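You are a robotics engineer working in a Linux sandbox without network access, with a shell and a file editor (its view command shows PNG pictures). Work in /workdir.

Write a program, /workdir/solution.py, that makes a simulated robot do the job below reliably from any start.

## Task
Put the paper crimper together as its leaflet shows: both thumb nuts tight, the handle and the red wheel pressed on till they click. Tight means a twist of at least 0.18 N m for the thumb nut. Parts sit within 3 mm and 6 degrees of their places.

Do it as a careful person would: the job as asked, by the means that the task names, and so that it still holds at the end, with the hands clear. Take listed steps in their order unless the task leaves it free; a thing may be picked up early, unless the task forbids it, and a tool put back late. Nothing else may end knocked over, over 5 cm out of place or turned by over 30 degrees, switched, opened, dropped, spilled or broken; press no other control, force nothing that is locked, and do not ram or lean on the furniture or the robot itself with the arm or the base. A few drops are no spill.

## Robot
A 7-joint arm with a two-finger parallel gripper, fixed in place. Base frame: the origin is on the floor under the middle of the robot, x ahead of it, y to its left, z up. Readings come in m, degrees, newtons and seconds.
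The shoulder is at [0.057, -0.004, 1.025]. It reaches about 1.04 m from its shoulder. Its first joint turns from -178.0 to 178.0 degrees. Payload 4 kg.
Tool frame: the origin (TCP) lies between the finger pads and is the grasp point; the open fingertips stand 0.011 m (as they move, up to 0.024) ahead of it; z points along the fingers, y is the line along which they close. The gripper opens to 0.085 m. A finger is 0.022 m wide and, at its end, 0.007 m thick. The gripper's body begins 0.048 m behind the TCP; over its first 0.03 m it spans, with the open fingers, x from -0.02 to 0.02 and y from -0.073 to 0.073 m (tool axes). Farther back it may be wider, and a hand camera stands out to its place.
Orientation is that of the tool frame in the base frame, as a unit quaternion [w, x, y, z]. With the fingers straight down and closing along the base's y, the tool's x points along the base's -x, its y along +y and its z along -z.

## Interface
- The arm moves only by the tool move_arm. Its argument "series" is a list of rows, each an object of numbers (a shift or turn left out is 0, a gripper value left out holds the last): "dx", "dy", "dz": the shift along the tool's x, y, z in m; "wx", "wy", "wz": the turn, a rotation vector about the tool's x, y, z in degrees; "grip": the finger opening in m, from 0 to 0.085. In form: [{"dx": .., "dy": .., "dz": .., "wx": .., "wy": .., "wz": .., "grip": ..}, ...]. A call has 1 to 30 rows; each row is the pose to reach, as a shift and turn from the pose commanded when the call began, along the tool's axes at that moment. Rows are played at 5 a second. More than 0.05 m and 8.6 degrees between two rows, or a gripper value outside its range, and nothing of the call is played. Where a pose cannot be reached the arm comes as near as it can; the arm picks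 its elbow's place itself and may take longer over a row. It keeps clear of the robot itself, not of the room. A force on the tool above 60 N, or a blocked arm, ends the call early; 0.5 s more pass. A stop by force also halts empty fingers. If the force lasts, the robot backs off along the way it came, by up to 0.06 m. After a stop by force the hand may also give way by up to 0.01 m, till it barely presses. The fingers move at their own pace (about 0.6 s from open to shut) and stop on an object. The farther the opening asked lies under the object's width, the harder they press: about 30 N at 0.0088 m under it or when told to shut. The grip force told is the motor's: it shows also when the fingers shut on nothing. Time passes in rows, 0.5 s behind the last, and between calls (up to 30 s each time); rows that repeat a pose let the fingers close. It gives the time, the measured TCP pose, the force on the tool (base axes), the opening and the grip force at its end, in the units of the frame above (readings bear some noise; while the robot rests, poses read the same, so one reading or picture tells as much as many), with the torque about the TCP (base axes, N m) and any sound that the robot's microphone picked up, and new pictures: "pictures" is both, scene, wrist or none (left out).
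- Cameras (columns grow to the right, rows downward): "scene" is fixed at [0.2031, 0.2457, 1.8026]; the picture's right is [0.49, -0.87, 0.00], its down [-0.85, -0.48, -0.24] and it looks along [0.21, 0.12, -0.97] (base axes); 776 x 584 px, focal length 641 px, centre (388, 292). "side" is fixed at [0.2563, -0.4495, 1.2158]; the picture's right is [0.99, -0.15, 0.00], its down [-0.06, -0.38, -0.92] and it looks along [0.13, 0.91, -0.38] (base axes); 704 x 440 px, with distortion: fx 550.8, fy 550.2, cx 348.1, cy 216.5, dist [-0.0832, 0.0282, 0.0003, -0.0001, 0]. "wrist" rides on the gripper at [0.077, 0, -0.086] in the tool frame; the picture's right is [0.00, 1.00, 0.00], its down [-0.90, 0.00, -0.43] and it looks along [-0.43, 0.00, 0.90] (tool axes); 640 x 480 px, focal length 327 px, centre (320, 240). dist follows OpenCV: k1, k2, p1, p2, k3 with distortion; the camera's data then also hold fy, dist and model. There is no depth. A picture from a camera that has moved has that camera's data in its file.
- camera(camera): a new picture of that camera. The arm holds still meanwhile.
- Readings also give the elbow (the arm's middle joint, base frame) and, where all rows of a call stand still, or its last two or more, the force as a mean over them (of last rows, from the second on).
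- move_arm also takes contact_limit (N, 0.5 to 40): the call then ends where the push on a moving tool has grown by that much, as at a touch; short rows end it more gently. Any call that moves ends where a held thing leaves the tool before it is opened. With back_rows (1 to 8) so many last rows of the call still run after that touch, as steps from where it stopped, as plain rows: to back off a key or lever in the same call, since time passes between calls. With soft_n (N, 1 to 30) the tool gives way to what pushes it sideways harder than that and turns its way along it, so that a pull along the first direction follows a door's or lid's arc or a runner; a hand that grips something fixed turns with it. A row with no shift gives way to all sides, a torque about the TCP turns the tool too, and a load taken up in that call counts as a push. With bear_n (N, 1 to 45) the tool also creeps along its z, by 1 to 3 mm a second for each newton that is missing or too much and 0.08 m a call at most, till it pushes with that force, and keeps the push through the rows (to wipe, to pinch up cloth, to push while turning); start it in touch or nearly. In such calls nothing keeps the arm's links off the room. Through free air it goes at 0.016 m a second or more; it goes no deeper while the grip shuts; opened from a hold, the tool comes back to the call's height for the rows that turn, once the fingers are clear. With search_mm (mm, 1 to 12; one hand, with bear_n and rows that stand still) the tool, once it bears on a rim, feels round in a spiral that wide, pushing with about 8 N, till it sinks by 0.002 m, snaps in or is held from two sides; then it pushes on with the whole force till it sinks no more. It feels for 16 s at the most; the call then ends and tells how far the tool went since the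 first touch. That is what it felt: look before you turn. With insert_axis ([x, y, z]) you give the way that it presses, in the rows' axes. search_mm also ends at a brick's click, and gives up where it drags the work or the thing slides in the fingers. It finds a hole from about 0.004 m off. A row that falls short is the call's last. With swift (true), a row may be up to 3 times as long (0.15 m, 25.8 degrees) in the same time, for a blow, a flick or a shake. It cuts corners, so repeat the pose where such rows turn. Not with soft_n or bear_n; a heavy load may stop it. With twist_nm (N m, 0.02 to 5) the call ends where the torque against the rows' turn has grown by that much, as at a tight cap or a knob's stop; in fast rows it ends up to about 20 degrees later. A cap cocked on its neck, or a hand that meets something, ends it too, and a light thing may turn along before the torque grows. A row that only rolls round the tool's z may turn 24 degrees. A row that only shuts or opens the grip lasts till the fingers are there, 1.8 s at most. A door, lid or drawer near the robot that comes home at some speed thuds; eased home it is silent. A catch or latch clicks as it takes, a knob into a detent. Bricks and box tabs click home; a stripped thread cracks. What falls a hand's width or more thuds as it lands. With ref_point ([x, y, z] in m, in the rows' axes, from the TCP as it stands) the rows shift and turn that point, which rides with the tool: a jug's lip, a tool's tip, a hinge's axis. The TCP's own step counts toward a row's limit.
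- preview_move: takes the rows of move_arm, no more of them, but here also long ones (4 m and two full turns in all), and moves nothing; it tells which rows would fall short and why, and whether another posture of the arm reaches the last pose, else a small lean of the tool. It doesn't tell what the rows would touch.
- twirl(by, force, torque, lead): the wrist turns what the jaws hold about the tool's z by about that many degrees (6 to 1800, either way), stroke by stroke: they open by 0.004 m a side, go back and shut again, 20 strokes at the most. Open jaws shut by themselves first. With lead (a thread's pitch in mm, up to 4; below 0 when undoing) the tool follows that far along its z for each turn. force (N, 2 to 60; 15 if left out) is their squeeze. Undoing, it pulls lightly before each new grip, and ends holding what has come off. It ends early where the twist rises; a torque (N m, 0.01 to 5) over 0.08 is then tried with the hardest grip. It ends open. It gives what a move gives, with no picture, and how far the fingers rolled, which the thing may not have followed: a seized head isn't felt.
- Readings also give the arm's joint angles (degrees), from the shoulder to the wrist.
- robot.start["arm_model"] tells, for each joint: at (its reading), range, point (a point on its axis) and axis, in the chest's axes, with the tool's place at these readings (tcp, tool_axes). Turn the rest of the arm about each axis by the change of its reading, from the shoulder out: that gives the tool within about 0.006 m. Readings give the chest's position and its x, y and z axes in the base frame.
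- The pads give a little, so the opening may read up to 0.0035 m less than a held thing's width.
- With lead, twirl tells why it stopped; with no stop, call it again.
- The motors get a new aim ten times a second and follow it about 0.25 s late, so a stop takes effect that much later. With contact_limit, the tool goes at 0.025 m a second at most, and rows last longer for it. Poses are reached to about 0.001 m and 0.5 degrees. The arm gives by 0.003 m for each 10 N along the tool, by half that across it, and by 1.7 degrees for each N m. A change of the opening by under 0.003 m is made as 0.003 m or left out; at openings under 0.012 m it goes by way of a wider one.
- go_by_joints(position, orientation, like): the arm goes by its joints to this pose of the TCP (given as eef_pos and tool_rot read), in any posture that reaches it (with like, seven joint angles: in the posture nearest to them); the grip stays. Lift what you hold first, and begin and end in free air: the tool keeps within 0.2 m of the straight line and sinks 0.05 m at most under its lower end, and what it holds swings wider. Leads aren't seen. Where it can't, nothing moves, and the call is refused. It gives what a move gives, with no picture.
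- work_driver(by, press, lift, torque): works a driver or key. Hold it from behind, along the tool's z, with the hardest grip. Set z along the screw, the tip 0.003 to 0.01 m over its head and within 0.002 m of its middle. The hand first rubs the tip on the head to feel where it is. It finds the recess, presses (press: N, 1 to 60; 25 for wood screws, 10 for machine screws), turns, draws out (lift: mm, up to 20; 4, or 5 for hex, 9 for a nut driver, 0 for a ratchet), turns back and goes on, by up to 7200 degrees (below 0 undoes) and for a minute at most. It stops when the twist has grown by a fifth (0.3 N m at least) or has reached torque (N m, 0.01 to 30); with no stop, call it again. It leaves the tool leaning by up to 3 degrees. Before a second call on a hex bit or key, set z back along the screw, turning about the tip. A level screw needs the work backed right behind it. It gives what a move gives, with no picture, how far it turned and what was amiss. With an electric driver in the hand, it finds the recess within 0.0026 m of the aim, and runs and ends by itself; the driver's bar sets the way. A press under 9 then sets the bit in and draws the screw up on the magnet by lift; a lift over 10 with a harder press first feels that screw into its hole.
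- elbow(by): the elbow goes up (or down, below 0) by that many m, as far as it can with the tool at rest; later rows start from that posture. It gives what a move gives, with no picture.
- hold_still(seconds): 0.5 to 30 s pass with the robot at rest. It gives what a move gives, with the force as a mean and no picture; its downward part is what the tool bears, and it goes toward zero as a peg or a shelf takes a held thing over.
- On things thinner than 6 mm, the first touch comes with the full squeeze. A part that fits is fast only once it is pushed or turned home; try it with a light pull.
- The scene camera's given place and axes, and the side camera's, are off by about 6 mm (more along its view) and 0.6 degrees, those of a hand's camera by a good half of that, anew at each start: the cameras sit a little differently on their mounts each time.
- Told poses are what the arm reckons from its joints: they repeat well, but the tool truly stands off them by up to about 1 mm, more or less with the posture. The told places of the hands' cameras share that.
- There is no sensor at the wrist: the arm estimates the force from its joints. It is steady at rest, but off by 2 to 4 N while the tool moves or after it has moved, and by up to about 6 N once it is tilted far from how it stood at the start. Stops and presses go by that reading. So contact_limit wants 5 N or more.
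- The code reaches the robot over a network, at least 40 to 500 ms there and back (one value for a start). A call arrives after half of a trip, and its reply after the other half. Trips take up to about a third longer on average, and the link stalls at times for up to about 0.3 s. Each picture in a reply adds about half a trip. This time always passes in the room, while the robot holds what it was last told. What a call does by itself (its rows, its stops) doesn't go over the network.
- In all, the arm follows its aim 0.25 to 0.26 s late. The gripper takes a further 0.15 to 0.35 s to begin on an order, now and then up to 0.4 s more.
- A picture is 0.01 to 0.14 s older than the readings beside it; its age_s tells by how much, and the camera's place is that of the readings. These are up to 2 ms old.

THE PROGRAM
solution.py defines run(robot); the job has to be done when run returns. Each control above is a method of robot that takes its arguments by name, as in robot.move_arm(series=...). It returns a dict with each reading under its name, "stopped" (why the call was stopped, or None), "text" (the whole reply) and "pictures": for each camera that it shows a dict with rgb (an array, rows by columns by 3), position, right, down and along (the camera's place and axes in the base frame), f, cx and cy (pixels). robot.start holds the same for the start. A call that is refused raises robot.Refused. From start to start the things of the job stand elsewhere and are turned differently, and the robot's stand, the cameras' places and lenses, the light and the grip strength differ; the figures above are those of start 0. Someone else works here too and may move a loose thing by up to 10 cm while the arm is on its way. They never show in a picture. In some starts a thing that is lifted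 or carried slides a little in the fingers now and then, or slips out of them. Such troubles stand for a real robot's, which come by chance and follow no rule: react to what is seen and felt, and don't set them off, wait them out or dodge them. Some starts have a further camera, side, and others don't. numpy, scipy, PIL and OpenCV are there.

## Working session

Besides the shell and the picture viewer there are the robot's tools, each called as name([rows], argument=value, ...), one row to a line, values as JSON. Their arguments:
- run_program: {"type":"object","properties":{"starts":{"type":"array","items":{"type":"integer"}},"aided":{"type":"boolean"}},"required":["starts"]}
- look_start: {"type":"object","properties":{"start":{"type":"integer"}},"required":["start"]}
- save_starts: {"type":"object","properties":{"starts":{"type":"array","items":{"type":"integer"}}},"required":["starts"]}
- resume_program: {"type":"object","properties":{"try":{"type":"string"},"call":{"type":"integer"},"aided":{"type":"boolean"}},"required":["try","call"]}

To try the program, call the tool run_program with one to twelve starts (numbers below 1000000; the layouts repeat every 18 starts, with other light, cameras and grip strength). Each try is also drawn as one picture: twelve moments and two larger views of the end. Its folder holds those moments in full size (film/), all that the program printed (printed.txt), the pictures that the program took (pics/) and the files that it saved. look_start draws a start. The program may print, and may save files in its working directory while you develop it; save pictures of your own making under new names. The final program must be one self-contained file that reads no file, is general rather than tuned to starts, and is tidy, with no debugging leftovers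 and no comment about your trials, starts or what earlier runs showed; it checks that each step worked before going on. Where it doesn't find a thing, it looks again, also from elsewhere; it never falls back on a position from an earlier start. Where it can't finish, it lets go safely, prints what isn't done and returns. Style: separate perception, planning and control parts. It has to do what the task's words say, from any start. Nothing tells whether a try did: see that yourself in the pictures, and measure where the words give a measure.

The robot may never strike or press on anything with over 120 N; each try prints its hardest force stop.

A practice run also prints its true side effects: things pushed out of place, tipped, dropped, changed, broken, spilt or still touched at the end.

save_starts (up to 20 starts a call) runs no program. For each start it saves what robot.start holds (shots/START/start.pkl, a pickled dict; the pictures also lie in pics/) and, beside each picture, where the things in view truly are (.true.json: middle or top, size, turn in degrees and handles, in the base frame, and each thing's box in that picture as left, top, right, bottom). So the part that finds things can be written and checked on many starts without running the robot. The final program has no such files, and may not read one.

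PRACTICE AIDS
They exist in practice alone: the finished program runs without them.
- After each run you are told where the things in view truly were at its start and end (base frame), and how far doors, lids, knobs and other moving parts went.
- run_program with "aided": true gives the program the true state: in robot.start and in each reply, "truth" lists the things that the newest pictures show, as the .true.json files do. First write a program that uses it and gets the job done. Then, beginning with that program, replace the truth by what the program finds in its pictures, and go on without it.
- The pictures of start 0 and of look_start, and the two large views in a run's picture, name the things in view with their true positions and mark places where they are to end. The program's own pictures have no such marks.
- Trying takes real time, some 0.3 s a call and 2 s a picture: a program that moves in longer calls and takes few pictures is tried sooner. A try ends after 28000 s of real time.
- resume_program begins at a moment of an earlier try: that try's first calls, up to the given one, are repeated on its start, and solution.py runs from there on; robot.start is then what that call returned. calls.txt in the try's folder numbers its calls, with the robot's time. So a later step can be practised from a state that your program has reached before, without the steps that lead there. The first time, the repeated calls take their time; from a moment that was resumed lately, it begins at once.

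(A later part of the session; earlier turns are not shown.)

```bash
cd /workdir && ls -la . p dev v && wc -l p/*.py && cat dev/build.py dev/wrap.py
```

```text
.:
total 132
drwxr-xr-x 11 agent agent  4096 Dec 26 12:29 .
drwxr-xr-x 22 root  root   4096 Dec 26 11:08 ..
drwxr-xr-x  2 agent agent  4096 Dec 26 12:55 dev
drwxr-xr-x  2 agent agent  4096 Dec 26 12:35 p
drwxr-xr-x  2 agent agent  4096 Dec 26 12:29 p_run7
drwxr-xr-x  2 agent agent  4096 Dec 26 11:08 pics
drwxr-xr-x 10 agent agent  4096 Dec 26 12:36 runs
drwxr-xr-x 40 agent agent  4096 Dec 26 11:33 shots
-rw-r--r--  1 agent agent 83681 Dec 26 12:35 solution.py
drwxr-xr-x  2 agent agent  4096 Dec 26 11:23 src
drwxr-xr-x  3 agent agent  4096 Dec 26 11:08 start0
drwxr-xr-x  2 agent agent  4096 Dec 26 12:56 v

dev:
total 16
drwxr-xr-x  2 agent agent 4096 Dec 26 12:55 .
drwxr-xr-x 11 agent agent 4096 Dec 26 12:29 ..
-rw-r--r--  1 agent agent  709 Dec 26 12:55 build.py
-rw-r--r--  1 agent agent 3005 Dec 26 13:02 wrap.py

p:
total 108
drwxr-xr-x  2 agent agent  4096 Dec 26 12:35 .
drwxr-xr-x 11 agent agent  4096 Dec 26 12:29 ..
-rw-r--r--  1 agent agent 10259 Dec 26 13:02 1_geometry.py
-rw-r--r--  1 agent agent 11286 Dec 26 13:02 2_kit.py
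-rw-r--r--  1 agent agent 32473 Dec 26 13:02 3_perception.py
-rw-r--r--  1 agent agent 14439 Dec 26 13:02 4_planning.py
-rw-r--r--  1 agent agent  6564 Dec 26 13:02 5_control.py
-rw-r--r--  1 agent agent 16543 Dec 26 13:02 6_job.py

v:
total 14356
drwxr-xr-x  2 agent agent    4096 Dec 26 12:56 .
drwxr-xr-x 11 agent agent    4096 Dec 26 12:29 ..
-rw-r--r--  1 agent agent 1562212 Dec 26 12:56 a.png
-rw-r--r--  1 agent agent 3444376 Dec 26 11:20 b.png
-rw-r--r--  1 agent agent 1189857 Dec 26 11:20 c.png
-rw-r--r--  1 agent agent    5286 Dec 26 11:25 cal.py
-rw-r--r--  1 agent agent    1703 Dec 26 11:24 cal1.py
-rw-r--r--  1 agent agent    3331 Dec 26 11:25 cal2.py
-rw-r--r--  1 agent agent     894 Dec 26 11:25 cal3.py
-rw-r--r--  1 agent agent     720 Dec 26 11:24 crop.py
-rw-r--r--  1 agent agent    4434 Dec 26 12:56 lib.py
-rw-r--r--  1 agent agent 2663592 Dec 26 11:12 m0.png
-rw-r--r--  1 agent agent 2883931 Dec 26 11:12 m1.png
-rw-r--r--  1 agent agent 2857638 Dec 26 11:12 m2.png
-rw-r--r--  1 agent agent     915 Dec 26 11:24 par1.json
-rw-r--r--  1 agent agent     576 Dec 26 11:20 pk.py
-rw-r--r--  1 agent agent    1099 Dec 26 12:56 slide.py
-rw-r--r--  1 agent agent     987 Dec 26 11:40 t1.py
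-rw-r--r--  1 agent agent    1667 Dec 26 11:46 t2.py
-rw-r--r--  1 agent agent     316 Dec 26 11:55 t3.py
-rw-r--r--  1 agent agent    2191 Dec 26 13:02 t4.py
-rw-r--r--  1 agent agent    1060 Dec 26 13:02 t5.py
-rw-r--r--  1 agent agent     724 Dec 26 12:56 t9.py
-rw-r--r--  1 agent agent    1703 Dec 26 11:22 tri.py
-rw-r--r--  1 agent agent     685 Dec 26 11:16 up.py
  236 p/1_geometry.py
  207 p/2_kit.py
  567 p/3_perception.py
  282 p/4_planning.py
  128 p/5_control.py
  321 p/6_job.py
 1741 total
"build.py [try call] [entry-file]: development build of solution.py"
import sys,glob,pickle
a=sys.argv[1:]; state=None; base=0; entry='_ENTRY = lambda job: job.work()\n'
if a and a[-1].endswith('.py'): entry=open(a.pop()).read()
if a:
    d=glob.glob('/workdir/runs/%03d_start%s'%(int(a[0].split('_')[0]),(a[0].split('_')+['*'])[1]))[0]; L=pickle.load(open(d+'/log.pkl','rb')); base=int(a[1])
    k=max(m for m in L['marks'] if m<=base); print('resume',d,base,L['marks'][k][0],k); state=L['marks'][k][1]
src=''.join(open(f).read() for f in sorted(glob.glob('/workdir/p/[1-9]*.py')))
open('/workdir/solution.py','w').write(src+open('/workdir/dev/wrap.py').read()+f'_STATE = {state!r}\n_BASE = {base}\n'+entry)


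# ---- development wrapper
import pickle, base64, zlib, time, io, traceback
np.set_printoptions(precision=2, suppress=True, linewidth=200)
_calls = []
def log(*a):
    print('[%d]' % (len(_calls) + _BASE), *[round(x, 4) if isinstance(x, float) else x for x in a], flush=True)
_NAMED = {}
for _i, _o in enumerate([FRAME] + TRAYS + PARTS + SEATS + [g for k in PARTS for g in k.grips]): _NAMED[_i] = _o
def _enc(o):
    for i, n in _NAMED.items():
        if o is n: return ('named', i)
    if isinstance(o, (Pose, Thing, Scene, Grasp, Load)): return ('obj', type(o).__name__, _enc({k: [] if k == 'views' else v for k, v in o.__dict__.items()}))
    if isinstance(o, dict): return ('dict', [(_enc(k), _enc(v)) for k, v in o.items()])
    if isinstance(o, (list, tuple)): return ('list', [_enc(v) for v in o])
    if isinstance(o, np.ndarray): return ('arr', o.tolist())
    if isinstance(o, np.generic): return ('raw', o.item())
    return ('raw', o)
def _dec(e):
    if e[0] == 'named': return _NAMED[e[1]]
    if e[0] == 'obj':
        o = object.__new__(globals()[e[1]]); o.__dict__.update(_dec(e[2])); return o
    if e[0] == 'dict': return {_dec(k): _dec(v) for k, v in e[1]}
    if e[0] == 'list': return [_dec(v) for v in e[1]]
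    if e[0] == 'arr': return np.array(e[1])
    return e[1]
_marks = {}
def checkpoint(job, name):
    log('=====', name, job.arm.reply['clock'], job.arm.reply['joint angles'])
    _marks[len(_calls) + _BASE] = (name, _enc([{k: v for k, v in job.__dict__.items() if k not in ('robot', 'arm')}, {k: getattr(job.arm, k) for k in ('mount', 'bias', 'shift', 'load')}]))
class _Logged:
    def __init__(s, robot): s._r = robot; s.start = robot.start; s.Refused = robot.Refused
    def __getattr__(s, name):
        def call(**kw):
            try: out = getattr(s._r, name)(**kw)
            except s._r.Refused as e:
                log('REFUSED', name, e); _calls.append((name, kw, str(e))); raise
            _calls.append((name, kw, out))
            t = out['text']
            if out['stopped']: log('STOP', name, out['stopped'][:110])
            for l in t.split('\n'):
                if 'out of reach' in l or 'sound' in l or 'heard' in l or 'click' in l or 'thud' in l: log('  !', l)
            return out
        return call
def _pack(o):
    if isinstance(o, dict): return {k: int(v[::7, ::7].astype(int).sum()) if k == 'rgb' else _pack(v) for k, v in o.items()}
    return o
def run(robot):
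    r = _Logged(robot)
    try:
        job = Job(r)
        if _STATE:
            d, a = _dec(_STATE); job.__dict__.update(d); job.arm.__dict__.update(a); job.arm.read(r.start)
        _ENTRY(job)
    except Exception:
        print(traceback.format_exc())
    finally:
        log('end; cpu', time.process_time())
        if type(robot).__name__ != 'Replay':
            pickle.dump(dict(start=_pack(dict(robot.start)), calls=[(n, k, _pack(o if isinstance(o, str) else dict(o))) for n, k, o in _calls], marks=_marks, base=_BASE, state=_STATE), open('log.pkl', 'wb'))
```

```bash
cd /workdir && cat p/1_geometry.py p/2_kit.py
```

```text
"""Assembles the paper crimper as its leaflet shows.

The program has six parts: geometry, the kit (the parts' forms and places), perception (finding things in pictures
and fitting their edges), planning (grasps and paths), control (the arm's moves) and the job that ties them together.
Lengths are in m and angles in degrees, but for the parts' drawings, which are in mm.
"""
import copy
import itertools
from functools import lru_cache, partial

import cv2
import numpy as np
from scipy import ndimage
from scipy.linalg import block_diag
from scipy.spatial.transform import Rotation

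# ======================================================================================================================
# Geometry
# ======================================================================================================================

MM = 1e-3
X, Y, Z = np.eye(3)


def unit(v):
    v = np.asarray(v, float)
    return v / np.maximum(np.linalg.norm(v, axis=-1, keepdims=True), 1e-12)


def turn(axis, degrees):
    return Rotation.from_rotvec(unit(axis) * np.radians(degrees)).as_matrix()


def angle_between(a, b):
    return float(np.degrees(np.arccos(np.clip(unit(a) @ unit(b), -1, 1))))


def angle_about(axis, a, b):
    return float(np.degrees(np.arctan2(np.cross(a, b) @ axis, a @ b)))


def swing(a, b):
    """The least rotation that lays direction a onto direction b."""
    axis = np.cross(a, b)
    return turn(axis if np.linalg.norm(axis) > 1e-9 else np.cross(a, (1, 2, 3.3)), angle_between(a, b))


def ramp(value, low, high):
    return np.clip((value - low) / (high - low), 0, 1)


class Pose:
    """A rigid placement: position p and rotation matrix R."""

    def __init__(self, p=(0, 0, 0), R=None):
        self.p = np.array(p, float)
        self.R = np.eye(3) if R is None else np.array(R, float)

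    def __matmul__(self, other):
        if isinstance(other, Pose):
            return Pose(self.p + self.R @ other.p, self.R @ other.R)
        return np.asarray(other, float) @ self.R.T + self.p

    def inv(self):
        return Pose(-self.R.T @ self.p, self.R.T)

    def shifted(self, by):
        return Pose(self.p + by, self.R)

    def nudged(self, step):
        """Shifted by step[:3] and turned about its own origin by the rotation vector step[3:]."""
        return Pose(self.p + step[:3], Rotation.from_rotvec(step[3:]).as_matrix() @ self.R)

    def offset_from(self, other):
        """The step that nudges the other pose onto this one."""
        return np.r_[self.p - other.p, Rotation.from_matrix(self.R @ other.R.T).as_rotvec()]

    def distance(self, other):
        """How far it is from the other pose, in m and in degrees."""
        step = self.offset_from(other)
        return float(np.linalg.norm(step[:3])), float(np.degrees(np.linalg.norm(step[3:])))

    @property
    def yaw(self):
        return float(np.degrees(np.arctan2(self.R[1, 0], self.R[0, 0])))


def spread(half, spacing):
    count = max(1, int(2 * half / spacing + 0.1))
    return (np.arange(count) + 0.5) / count * 2 * half - half


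def ring(a, b, count):
    """Outward directions and tangents round a circle in the plane of a and b."""
    return [(a * np.cos(t) + b * np.sin(t), b * np.cos(t) - a * np.sin(t))
            for t in (np.arange(count) + 0.5) * 2 * np.pi / count]


class Solid:
    """A box, or with an axis a cylinder, that lies along its part's axes. It is drawn in mm."""

    def __init__(self, x, y, z, axis=None, bevel=0.0, drawn=True):
        span = np.sort(np.array([x, y, z], float), axis=1) * MM
        self.centre, self.half = span.mean(1), (span[:, 1] - span[:, 0]) / 2
        self.axis, self.bevel, self.drawn = axis, bevel * MM, drawn
        self.across = None if axis is None else [(axis + 1) % 3, (axis + 2) % 3]
        if axis is None:
            corners = np.array(list(itertools.product((-1, 1), repeat=3)))
        else:
            corners = np.array([out + end * np.eye(3)[axis] for out, _ in ring(*np.eye(3)[self.across], 24)
                                for end in (-1, 1)])
        self.corners = self.centre + corners * self.half

    def distance(self, points):
        """Signed distances of points from the surface, below zero inside."""
        q = points - self.centre
        if self.axis is None:
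            q = np.abs(q) - self.half
        else:
            q = np.stack([np.abs(q[:, self.axis]) - self.half[self.axis],
                          np.linalg.norm(q[:, self.across], axis=1) - self.half[self.across[0]]], 1)

    def hides(self, eye, points):
        """Which of the sight lines from the eye to the points pass through the solid."""
        o, d = eye - self.centre, points - eye
        d = np.where(np.abs(d) < 1e-12, 1e-12, d)
        half = np.maximum(self.half - 0.3 * MM - 0.45 * self.bevel, 1e-5)
        a, b = (-half - o) / d, (half - o) / d
        enter, leave = np.minimum(a, b).max(1), np.maximum(a, b).min(1)
        if self.axis is not None:
            o, d, radius = o[self.across], d[:, self.across], half[self.across[0]]
            dd, do = (d ** 2).sum(1), d @ o
            root = np.sqrt(np.maximum(do ** 2 - dd * (o @ o - radius ** 2), 0))
            enter, leave = np.maximum(enter, (-do - root) / dd), np.minimum(leave, (-do + root) / dd)
        return (enter < leave) & (enter < 1) & (leave > 0)

    def skin(self, spacing):
        """Points all over the surface."""
        counts = np.ceil(2 * self.half / spacing).astype(int) + 1
        grid = np.stack(np.meshgrid(*[np.linspace(-1, 1, n) for n in counts]), -1).reshape(-1, 3)
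        grid = grid[np.abs(grid).max(1) == 1]
        if self.axis is not None:
            flat = grid[:, self.across]
            grid[:, self.across] = unit(flat) * np.abs(flat).max(1, keepdims=True)
        return self.centre + grid * self.half

    def edges(self, spacing):
        """Rows of: point inside the bevel, tangent, the two faces' normals, bevel radius, side of a cylinder."""
        rows, bevel = [], self.bevel
        for k in range(3) if self.axis is None else [self.axis]:
            along, a, b = np.roll(np.eye(3), -k, axis=0)
            steps = spread(self.half[k] - bevel, spacing)
            if self.axis is None:
                for na, nb in ((a, b), (a, -b), (-a, b), (-a, -b)):
                    core = self.centre + (na + nb) * (self.half - bevel)
                    rows += [np.r_[core + t * along, along, na, nb, bevel, 0] for t in steps]
                continue
            radius = self.half @ a
            rows += [np.r_[self.centre + t * along, along, a, b, radius, side] for t in steps for side in (-1, 1)]
            for out, tangent in ring(a, b, max(12, int(2 * np.pi * radius / spacing))):
                for end in (along, -along):
                    core = self.centre + end * (self.half[k] - bevel) + out * (radius - bevel)
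                    rows.append(np.r_[core, tangent, end, out, bevel, 0])
        return np.array(rows)


def rod(axis, span, diameter, at=(0, 0), **options):
    """A cylinder along an axis; at gives its place along the other two axes, in their order."""
    spans = [(c - diameter / 2, c + diameter / 2) for c in at]
    spans.insert(axis, span)
    return Solid(*spans, axis=axis, **options)


def hole(centre, normal, diameter):
    """The rim of a hole in a face, as edge rows."""
    return [np.r_[(np.array(centre) + out * diameter / 2) * MM, tangent, normal, normal, 0, 0]
            for out, tangent in ring(np.roll(normal, 1), np.roll(normal, 2), 20)]


def line(start, end, normal):
    """A line on a face, as edge rows."""
    start, end = np.array(start) * MM, np.array(end) * MM
    tangent = unit(end - start)
    return [np.r_[(start + end) / 2 + t * tangent, tangent, normal, normal, 0, 0]
            for t in spread(np.linalg.norm(end - start) / 2, 2 * MM)]


class Shape:
    """A thing's form: its solids and the edges that a camera can see on it."""

    def __init__(self, solids, marks=(), spacing=2.0):
        self.solids = solids
        self.corners = np.vstack([solid.corners for solid in solids])
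        self.centre = (self.corners.min(0) + self.corners.max(0)) / 2
        self.radius = np.linalg.norm(self.corners - self.centre, axis=1).max()
        rows = [np.array(marks).reshape(-1, 14)]
        for solid in (s for s in solids if s.drawn):
            edges = solid.edges(spacing * MM)
            a, b = edges[:, 6:9], edges[:, 9:12]
            corner = edges[:, :3] + (a + b) * edges[:, 12:13]
            joined = np.zeros(len(edges), bool)
            for other, probe in itertools.product(solids, (a - b, b - a)):
                if other is not solid:
                    joined |= other.distance(corner + 0.4 * MM * probe) < 0
            rows.append(edges[~joined | (edges[:, 13] != 0)])
        self.edges = np.vstack(rows)

    def outline(self, eye):
        """The edge points that face the eye, their outward directions, and which of them are silhouette."""
        e = self.edges
        core, tangent, a, b, radius, side = e[:, :3], e[:, 3:6], e[:, 6:9], e[:, 9:12], e[:, 12:13], e[:, 13]
        sight = unit(eye - core)
        facing_a, facing_b = (a * sight).sum(1), (b * sight).sum(1)
        out = np.cross(tangent, sight)
        crosswise = np.linalg.norm(out, axis=1) > 0.2
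        out = unit(out) * np.where(side != 0, side, np.where((out * (a + b)).sum(1) < 0, -1, 1))[:, None]
        silhouette = (side != 0) | ((facing_a > 0) != (facing_b > 0))
        points = core + radius * np.where(silhouette[:, None], out, unit(a + b))
        keep = crosswise & (silhouette | (np.minimum(facing_a, facing_b) > 0.15))
        keep[keep] = ~self.hides(eye, points[keep])
        return points[keep], tangent[keep], out[keep], silhouette[keep]

    def hides(self, eye, points):
        hidden = np.zeros(len(points), bool)
        for solid in self.solids:
            hidden |= solid.hides(eye, points)
        return hidden

    def distance(self, points):
        return np.min([solid.distance(points) for solid in self.solids], axis=0)

    @lru_cache(maxsize=None)
    def skin(self, spacing):
        return np.vstack([solid.skin(spacing) for solid in self.solids])


# ======================================================================================================================
# The kit and the hand
# ======================================================================================================================
# The frame's x runs along the rollers toward the wheel, its y away from the red stripe, its z up from the bench.

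BENCH = 0.74
TRAY_FLOOR = 4 * MM
TRAY_RIM = 12 * MM
THREAD_PITCH_MM = 1.0
SIDES = (1, -1)
CORNERS = list(itertools.product(SIDES, SIDES))
LEVEL = np.eye(3)


class Grip:
    """A way to hold a part: the line of closing, the point between the pads, the width there, and how far past
    that point the fingertips may reach, best first. Measures are in mm."""

    def __init__(self, closing, centre, width, bites, cost=0.0):
        self.closing, self.centre, self.width = closing, np.array(centre) * MM, width * MM
        self.bites, self.cost = np.array(bites) * MM, cost


class Kind:
    """A sort of thing. rests are the ways in which it can lie, the usual ones first; flips are the axes about which
    half a turn leaves it the same, axis is the one that it is round about, and lookalike is a move that leaves all
    but its details in place."""

    def __init__(self, name, colour, shape, rests=(LEVEL,), usual=1, flips=(), axis=None, lookalike=None, grips=()):
        self.name, self.colour, self.shape, self.rests, self.usual = name, colour, shape, rests, usual
        self.axis, self.lookalike, self.grips = axis, lookalike, grips
        self.flips = [LEVEL] + [turn(flip, 180) for flip in flips]
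        self.long = shape.radius > 0.05

    def twins(self, step=15):
        """The rotations that leave it the same."""
        rolls = [LEVEL] if self.axis is None else [turn(self.axis, a) for a in range(0, 360, step)]
        return [flip @ roll for flip in self.flips for roll in rolls]

    def turned(self, pose, R):
        """The pose with its middle kept and another rotation."""
        return Pose(pose @ self.shape.centre - R @ self.shape.centre, R)

    def nearest_twin(self, pose, like):
        """Of the poses that show the thing just as pose does, the one that is turned least from like."""
        twins = []
        for flip in self.flips:
            R = pose.R @ flip
            if self.axis is not None:
                R = swing(like.R @ self.axis, R @ self.axis) @ like.R
            twins.append(self.turned(pose, R))
        return min(twins, key=lambda twin: twin.distance(like)[1])

    def misfit(self, pose, like):
        """How far its farthest point lies from where it would be at another pose."""
        corners = self.shape.corners
        return float(np.linalg.norm(self.nearest_twin(pose, like) @ corners - like @ corners, axis=1).max())

    def yaws(self, rest, step):
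        """The turns about the vertical that differ from each other when it lies that way."""
        if self.axis is not None and abs(Z @ rest @ self.axis) > 0.99:
            return [0.0]
        lying, turned = Pose(R=rest), Pose(R=turn(Z, 180) @ rest)
        return np.arange(0, 180 if self.nearest_twin(turned, lying).distance(lying)[1] < 1 else 360, step)

    def resting(self, rest, yaw, place, floor):
        """Its pose when it lies on a floor with its middle over a place."""
        R = turn(Z, yaw) @ rest
        return Pose(np.r_[place[:2] - (R @ self.shape.centre)[:2], floor - (self.shape.corners @ R[2]).min()], R)


class Thing:
    """One thing of a kind, at a pose in the base frame. One that lies askew keeps the views that it was fitted to."""

    def __init__(self, kind, pose, quality=1.0, views=()):
        self.kind, self.pose, self.quality, self.views = kind, pose, quality, list(views)

    @property
    def centre(self):
        return self.pose @ self.kind.shape.centre

    @property
    def foot(self):
        return (self.pose @ self.kind.shape.corners)[:, 2].min()


def frame_shape():
    solids = [Solid((-95, 95), (-74.4, 74.4), (2.2, 11.9), bevel=1.4)]
    solids += [Solid((s * 68, s * 79.8), (-8.5, 8.5), (11.9, 34.4), bevel=1.4) for s in SIDES]
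    for s, t in CORNERS:
        solids += [Solid((s * 68, s * 79.8), (t * 8.5, t * 26.6), (11.9, 107), bevel=1.4),
                   rod(2, (11.9, 54), 11.8, (s * 50, t * 47)),
                   rod(2, (54, 65.6), 5.7, (s * 50, t * 47), bevel=1.5),
                   rod(2, (107, 128.8 if s == t else 114.2), 5.6, (s * 74, t * 18), bevel=1.5, drawn=s != t)]
    stripe = [(-30, -73.4, 11.9), (-30, -62.1, 11.9), (30, -62.1, 11.9), (30, -73.4, 11.9)]
    return Shape(solids, [row for a, b in zip(stripe, stripe[1:]) for row in line(a, b, Z)], spacing=3)


def tray_shape(length, width):
    x, y, top = length / 2, width / 2, TRAY_RIM / MM
    solids = [Solid((-x + 1, x - 1), (-y + 1, y - 1), (0, TRAY_FLOOR / MM), drawn=False)]
    for s in SIDES:
        solids += [Solid((s * x, s * (x - 4)), (-y, y), (0, top), bevel=1.5),
                   Solid((-x, x), (s * y, s * (y - 4)), (0, top), bevel=1.5)]
    return Shape(solids, spacing=8)


def roller_shape(body, extra=()):
    return Shape([body, *[rod(0, (s * 60, s * 84.6), 15.8, bevel=0.5) for s in SIDES], *extra])


UPSIDE_DOWN, ON_SIDE, ON_END = turn(X, 180), turn(X, 90), turn(Y, 90)

FRAME = Kind("frame", "teal", frame_shape())
TRAYS = [Kind("fittings tray", "blue", tray_shape(280, 290), flips=[Z]),
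         Kind("roller tray", "blue", tray_shape(250, 270), flips=[Z])]
FLUTED = Kind("fluted roller", "steel",
              roller_shape(rod(0, (-60.8, 60.8), 35.8, bevel=0.3),
                           [rod(0, (-62.9, 62.9), 31, bevel=1), rod(0, (84.6, 105.4), 9.4, bevel=2.5)]),
              axis=X, lookalike=Pose(R=turn(Z, 180)), grips=[Grip(Y, (2, 0, 0), 35, (13, 10, 7))])
RUBBER = Kind("rubber roller", "red", roller_shape(rod(0, (-62.6, 62.6), 35.9, bevel=3.6)),
              flips=[Z], axis=X, grips=[Grip(Y, (0, 0, 0), 35, (13, 10, 7))])
TABLE = Kind("feed table", "white",
             Shape([Solid((-43, 43), (-23, 23), (0, 4.7))] + [Solid((s * 43, s * 57), (-23, 23), (0, 17.8)) for s in SIDES],
                   [row for s in SIDES for row in hole((s * 50, 0, 17.8), Z, 6.8) + hole((s * 50, 0, 0), -Z, 6.8)]),
             rests=(LEVEL, UPSIDE_DOWN, ON_SIDE), flips=[Z], lookalike=Pose(17.8 * MM * Z, UPSIDE_DOWN),
             grips=[Grip(X, (s * 50, t * 6, 11), 14, (4, 1, -2)) for s, t in CORNERS]
             + [Grip(Y, (s * 45, 0, 9), 46, (6, 3, 0), cost=0.5) for s in SIDES])
BLOCK = Kind("bearing block", "gold",
             Shape([Solid((-6.8, 6.8), (-7.9, 7.9), (0, 20), bevel=0.5)]
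                   + [Solid((s * 6.8, s * 9.8), (-12.9, 12.9), (0, 20), bevel=1) for s in SIDES], spacing=1.5),
             rests=(LEVEL, ON_END, ON_SIDE), flips=[X, Y, Z],
             grips=[Grip(X, (0, 0, 10), 19.6, (4, 2, 0)), Grip(Y, (0, 0, 10), 25.8, (6, 4, 2), cost=1),
                    Grip(Z, (0, 0, 10), 20, (5, 3, 1), cost=1)])
BRIDGE = Kind("bridge plate", "teal",
              Shape([Solid((-82.9, 82.9), (-27, 27), (0, 7.9))] + [rod(2, (7.9, 16.5), 6, (s * 28, 0), bevel=1.5) for s in SIDES],
                    [row for s, t in CORNERS
                     for row in hole((s * 74, t * 18, 7.9), Z, 7.3) + hole((s * 74, t * 18, 0), -Z, 7.3)]),
              rests=(LEVEL, UPSIDE_DOWN), flips=[Z], lookalike=Pose(7.9 * MM * Z, UPSIDE_DOWN),
              grips=[Grip(Y, (0, 0, 4), 54, (8, 5, 3.3))])
NUT = Kind("thumb nut", "black",
           Shape([rod(2, (4.9, 16), 25.4, bevel=0.3), rod(2, (0, 4.9), 15.4)],
                 hole((0, 0, 16), Z, 6.4) + hole((0, 0, 0), -Z, 6.4), spacing=1.5),
           rests=(LEVEL, UPSIDE_DOWN, ON_SIDE), axis=Z, grips=[Grip(X, (0, 0, 10.5), 26.3, (7, 5, 3, 0.5))])
HANDLE = Kind("carrying handle", "black",
              Shape([Solid((-34.9, 34.9), (-7, 7), (24.2, 35.7), bevel=2.4)]
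                    + [Solid((s * 21.1, s * 34.9), (-7, 7), (0, 24.2)) for s in SIDES]),
              rests=(LEVEL, ON_SIDE, UPSIDE_DOWN), usual=2, flips=[Z],
              grips=[Grip(X, (0, 0, 22), 70, (8, 4, 0, -3.5)), Grip(Y, (0, 0, 30), 14, (9, 6, 3), cost=0.3)])
WHEEL = Kind("turning wheel", "red", Shape([rod(2, (8.5, 26), 46.3, bevel=3), rod(2, (0, 8.5), 20)], hole((0, 0, 0), -Z, 10)),
             rests=(LEVEL, UPSIDE_DOWN, ON_SIDE), axis=Z, grips=[Grip(X, (0, 0, 17.5), 47, (10, 7, 4))])

PARTS = [FLUTED, RUBBER, TABLE, BLOCK, BRIDGE, NUT, HANDLE, WHEEL]
LEAFLET = Kind("leaflet", "white", Shape([Solid((-290, 290), (0, 20), (0, 310), drawn=False)]))
LEAFLET_STAND = Pose((0, 0.115, 0), turn(X, -26))


class Seat:
    """A part's place on the frame. It goes in along the way and is guided over the last mm of travel. Over the last
    snug mm it has to be screwed or pressed; it is let go so many mm short where the fingers can't follow it."""

    def __init__(self, name, kind, place, travel, way=-Z, attitude=LEVEL, snug=0.0, short=0.0):
        self.name, self.kind, self.pose = name, kind, Pose(np.array(place) * MM, attitude)
        self.way, self.travel, self.snug, self.short = way, travel * MM, snug * MM, short * MM


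SEATS = [Seat("fluted roller", FLUTED, (0, 0, 42.3), 73),
         Seat("back feed table", TABLE, (0, 47, 54), 11.6),
         Seat("front feed table", TABLE, (0, -47, 54), 11.6),
         Seat("lower left bearing block", BLOCK, (-73.9, 0, 50.2), 56.8, short=5),
         Seat("lower right bearing block", BLOCK, (73.9, 0, 50.2), 56.8, short=5),
         Seat("rubber roller", RUBBER, (0, 0, 78.2), 37),
         Seat("upper left bearing block", BLOCK, (-73.9, 0, 86.2), 20.8, short=5),
         Seat("upper right bearing block", BLOCK, (73.9, 0, 86.2), 20.8, short=5),
         Seat("bridge plate", BRIDGE, (0, 0, 107), 21.8),
         Seat("left thumb nut", NUT, (-74, -18, 115), 13.8, snug=6),
         Seat("right thumb nut", NUT, (74, 18, 115), 13.8, snug=6),
         Seat("carrying handle", HANDLE, (0, 0, 115), 8.5, snug=2.5),
         Seat("red wheel", WHEEL, (85, 0, 42.3), 20.4, way=-X, attitude=ON_END, snug=3)]

FULL_OPENING = 0.085
CAMERA_MOUNT = Pose((0.0772, 0, -0.0861), turn(Y, -25.5) @ turn(Z, 90))


def fingertip(gap):
    """How far the fingertips stand ahead of the TCP at this opening."""
    return (np.sqrt(57.1 ** 2 - (gap / MM / 2 - 5) ** 2) - 31.9) * MM


@lru_cache(maxsize=None)
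def hand_shapes(gap_mm):
    """The pads, the rest of the fingers, and the hand's body with its camera, in the tool frame."""
    half, tip = gap_mm / 2, fingertip(gap_mm * MM) / MM
    pads, links = [], []
    for s in SIDES:
        pads.append(Solid((-11, 11), (s * half, s * (half + 7)), (tip - 38, tip), drawn=False))
        links += [Solid((-8, 8), (s * (half + 7), s * (half + 14)), (tip - 38, tip - 7), drawn=False),
                  Solid((-14, 14), (s * (half + 2), s * (half + 33)), (tip - 58, tip - 35), drawn=False),
                  Solid((-20, 20), (s * (half + 2), s * (half + 16)), (-60, tip - 40), drawn=False)]
    body = [Solid((-20, 20), (-73, 73), (-80, -48), drawn=False), rod(2, (-145, -66), 78, drawn=False),
            rod(2, (-330, -145), 94, drawn=False), Solid((55, 124), (-30, 30), (-130, -72), drawn=False)]
    return Shape(pads), Shape(links), Shape(body)


OPEN_PADS = Shape([Solid((-11.1, 11.1), (s * 43.2, s * 49.9), (-25.8, 12.2)) for s in SIDES], spacing=1.5)
```

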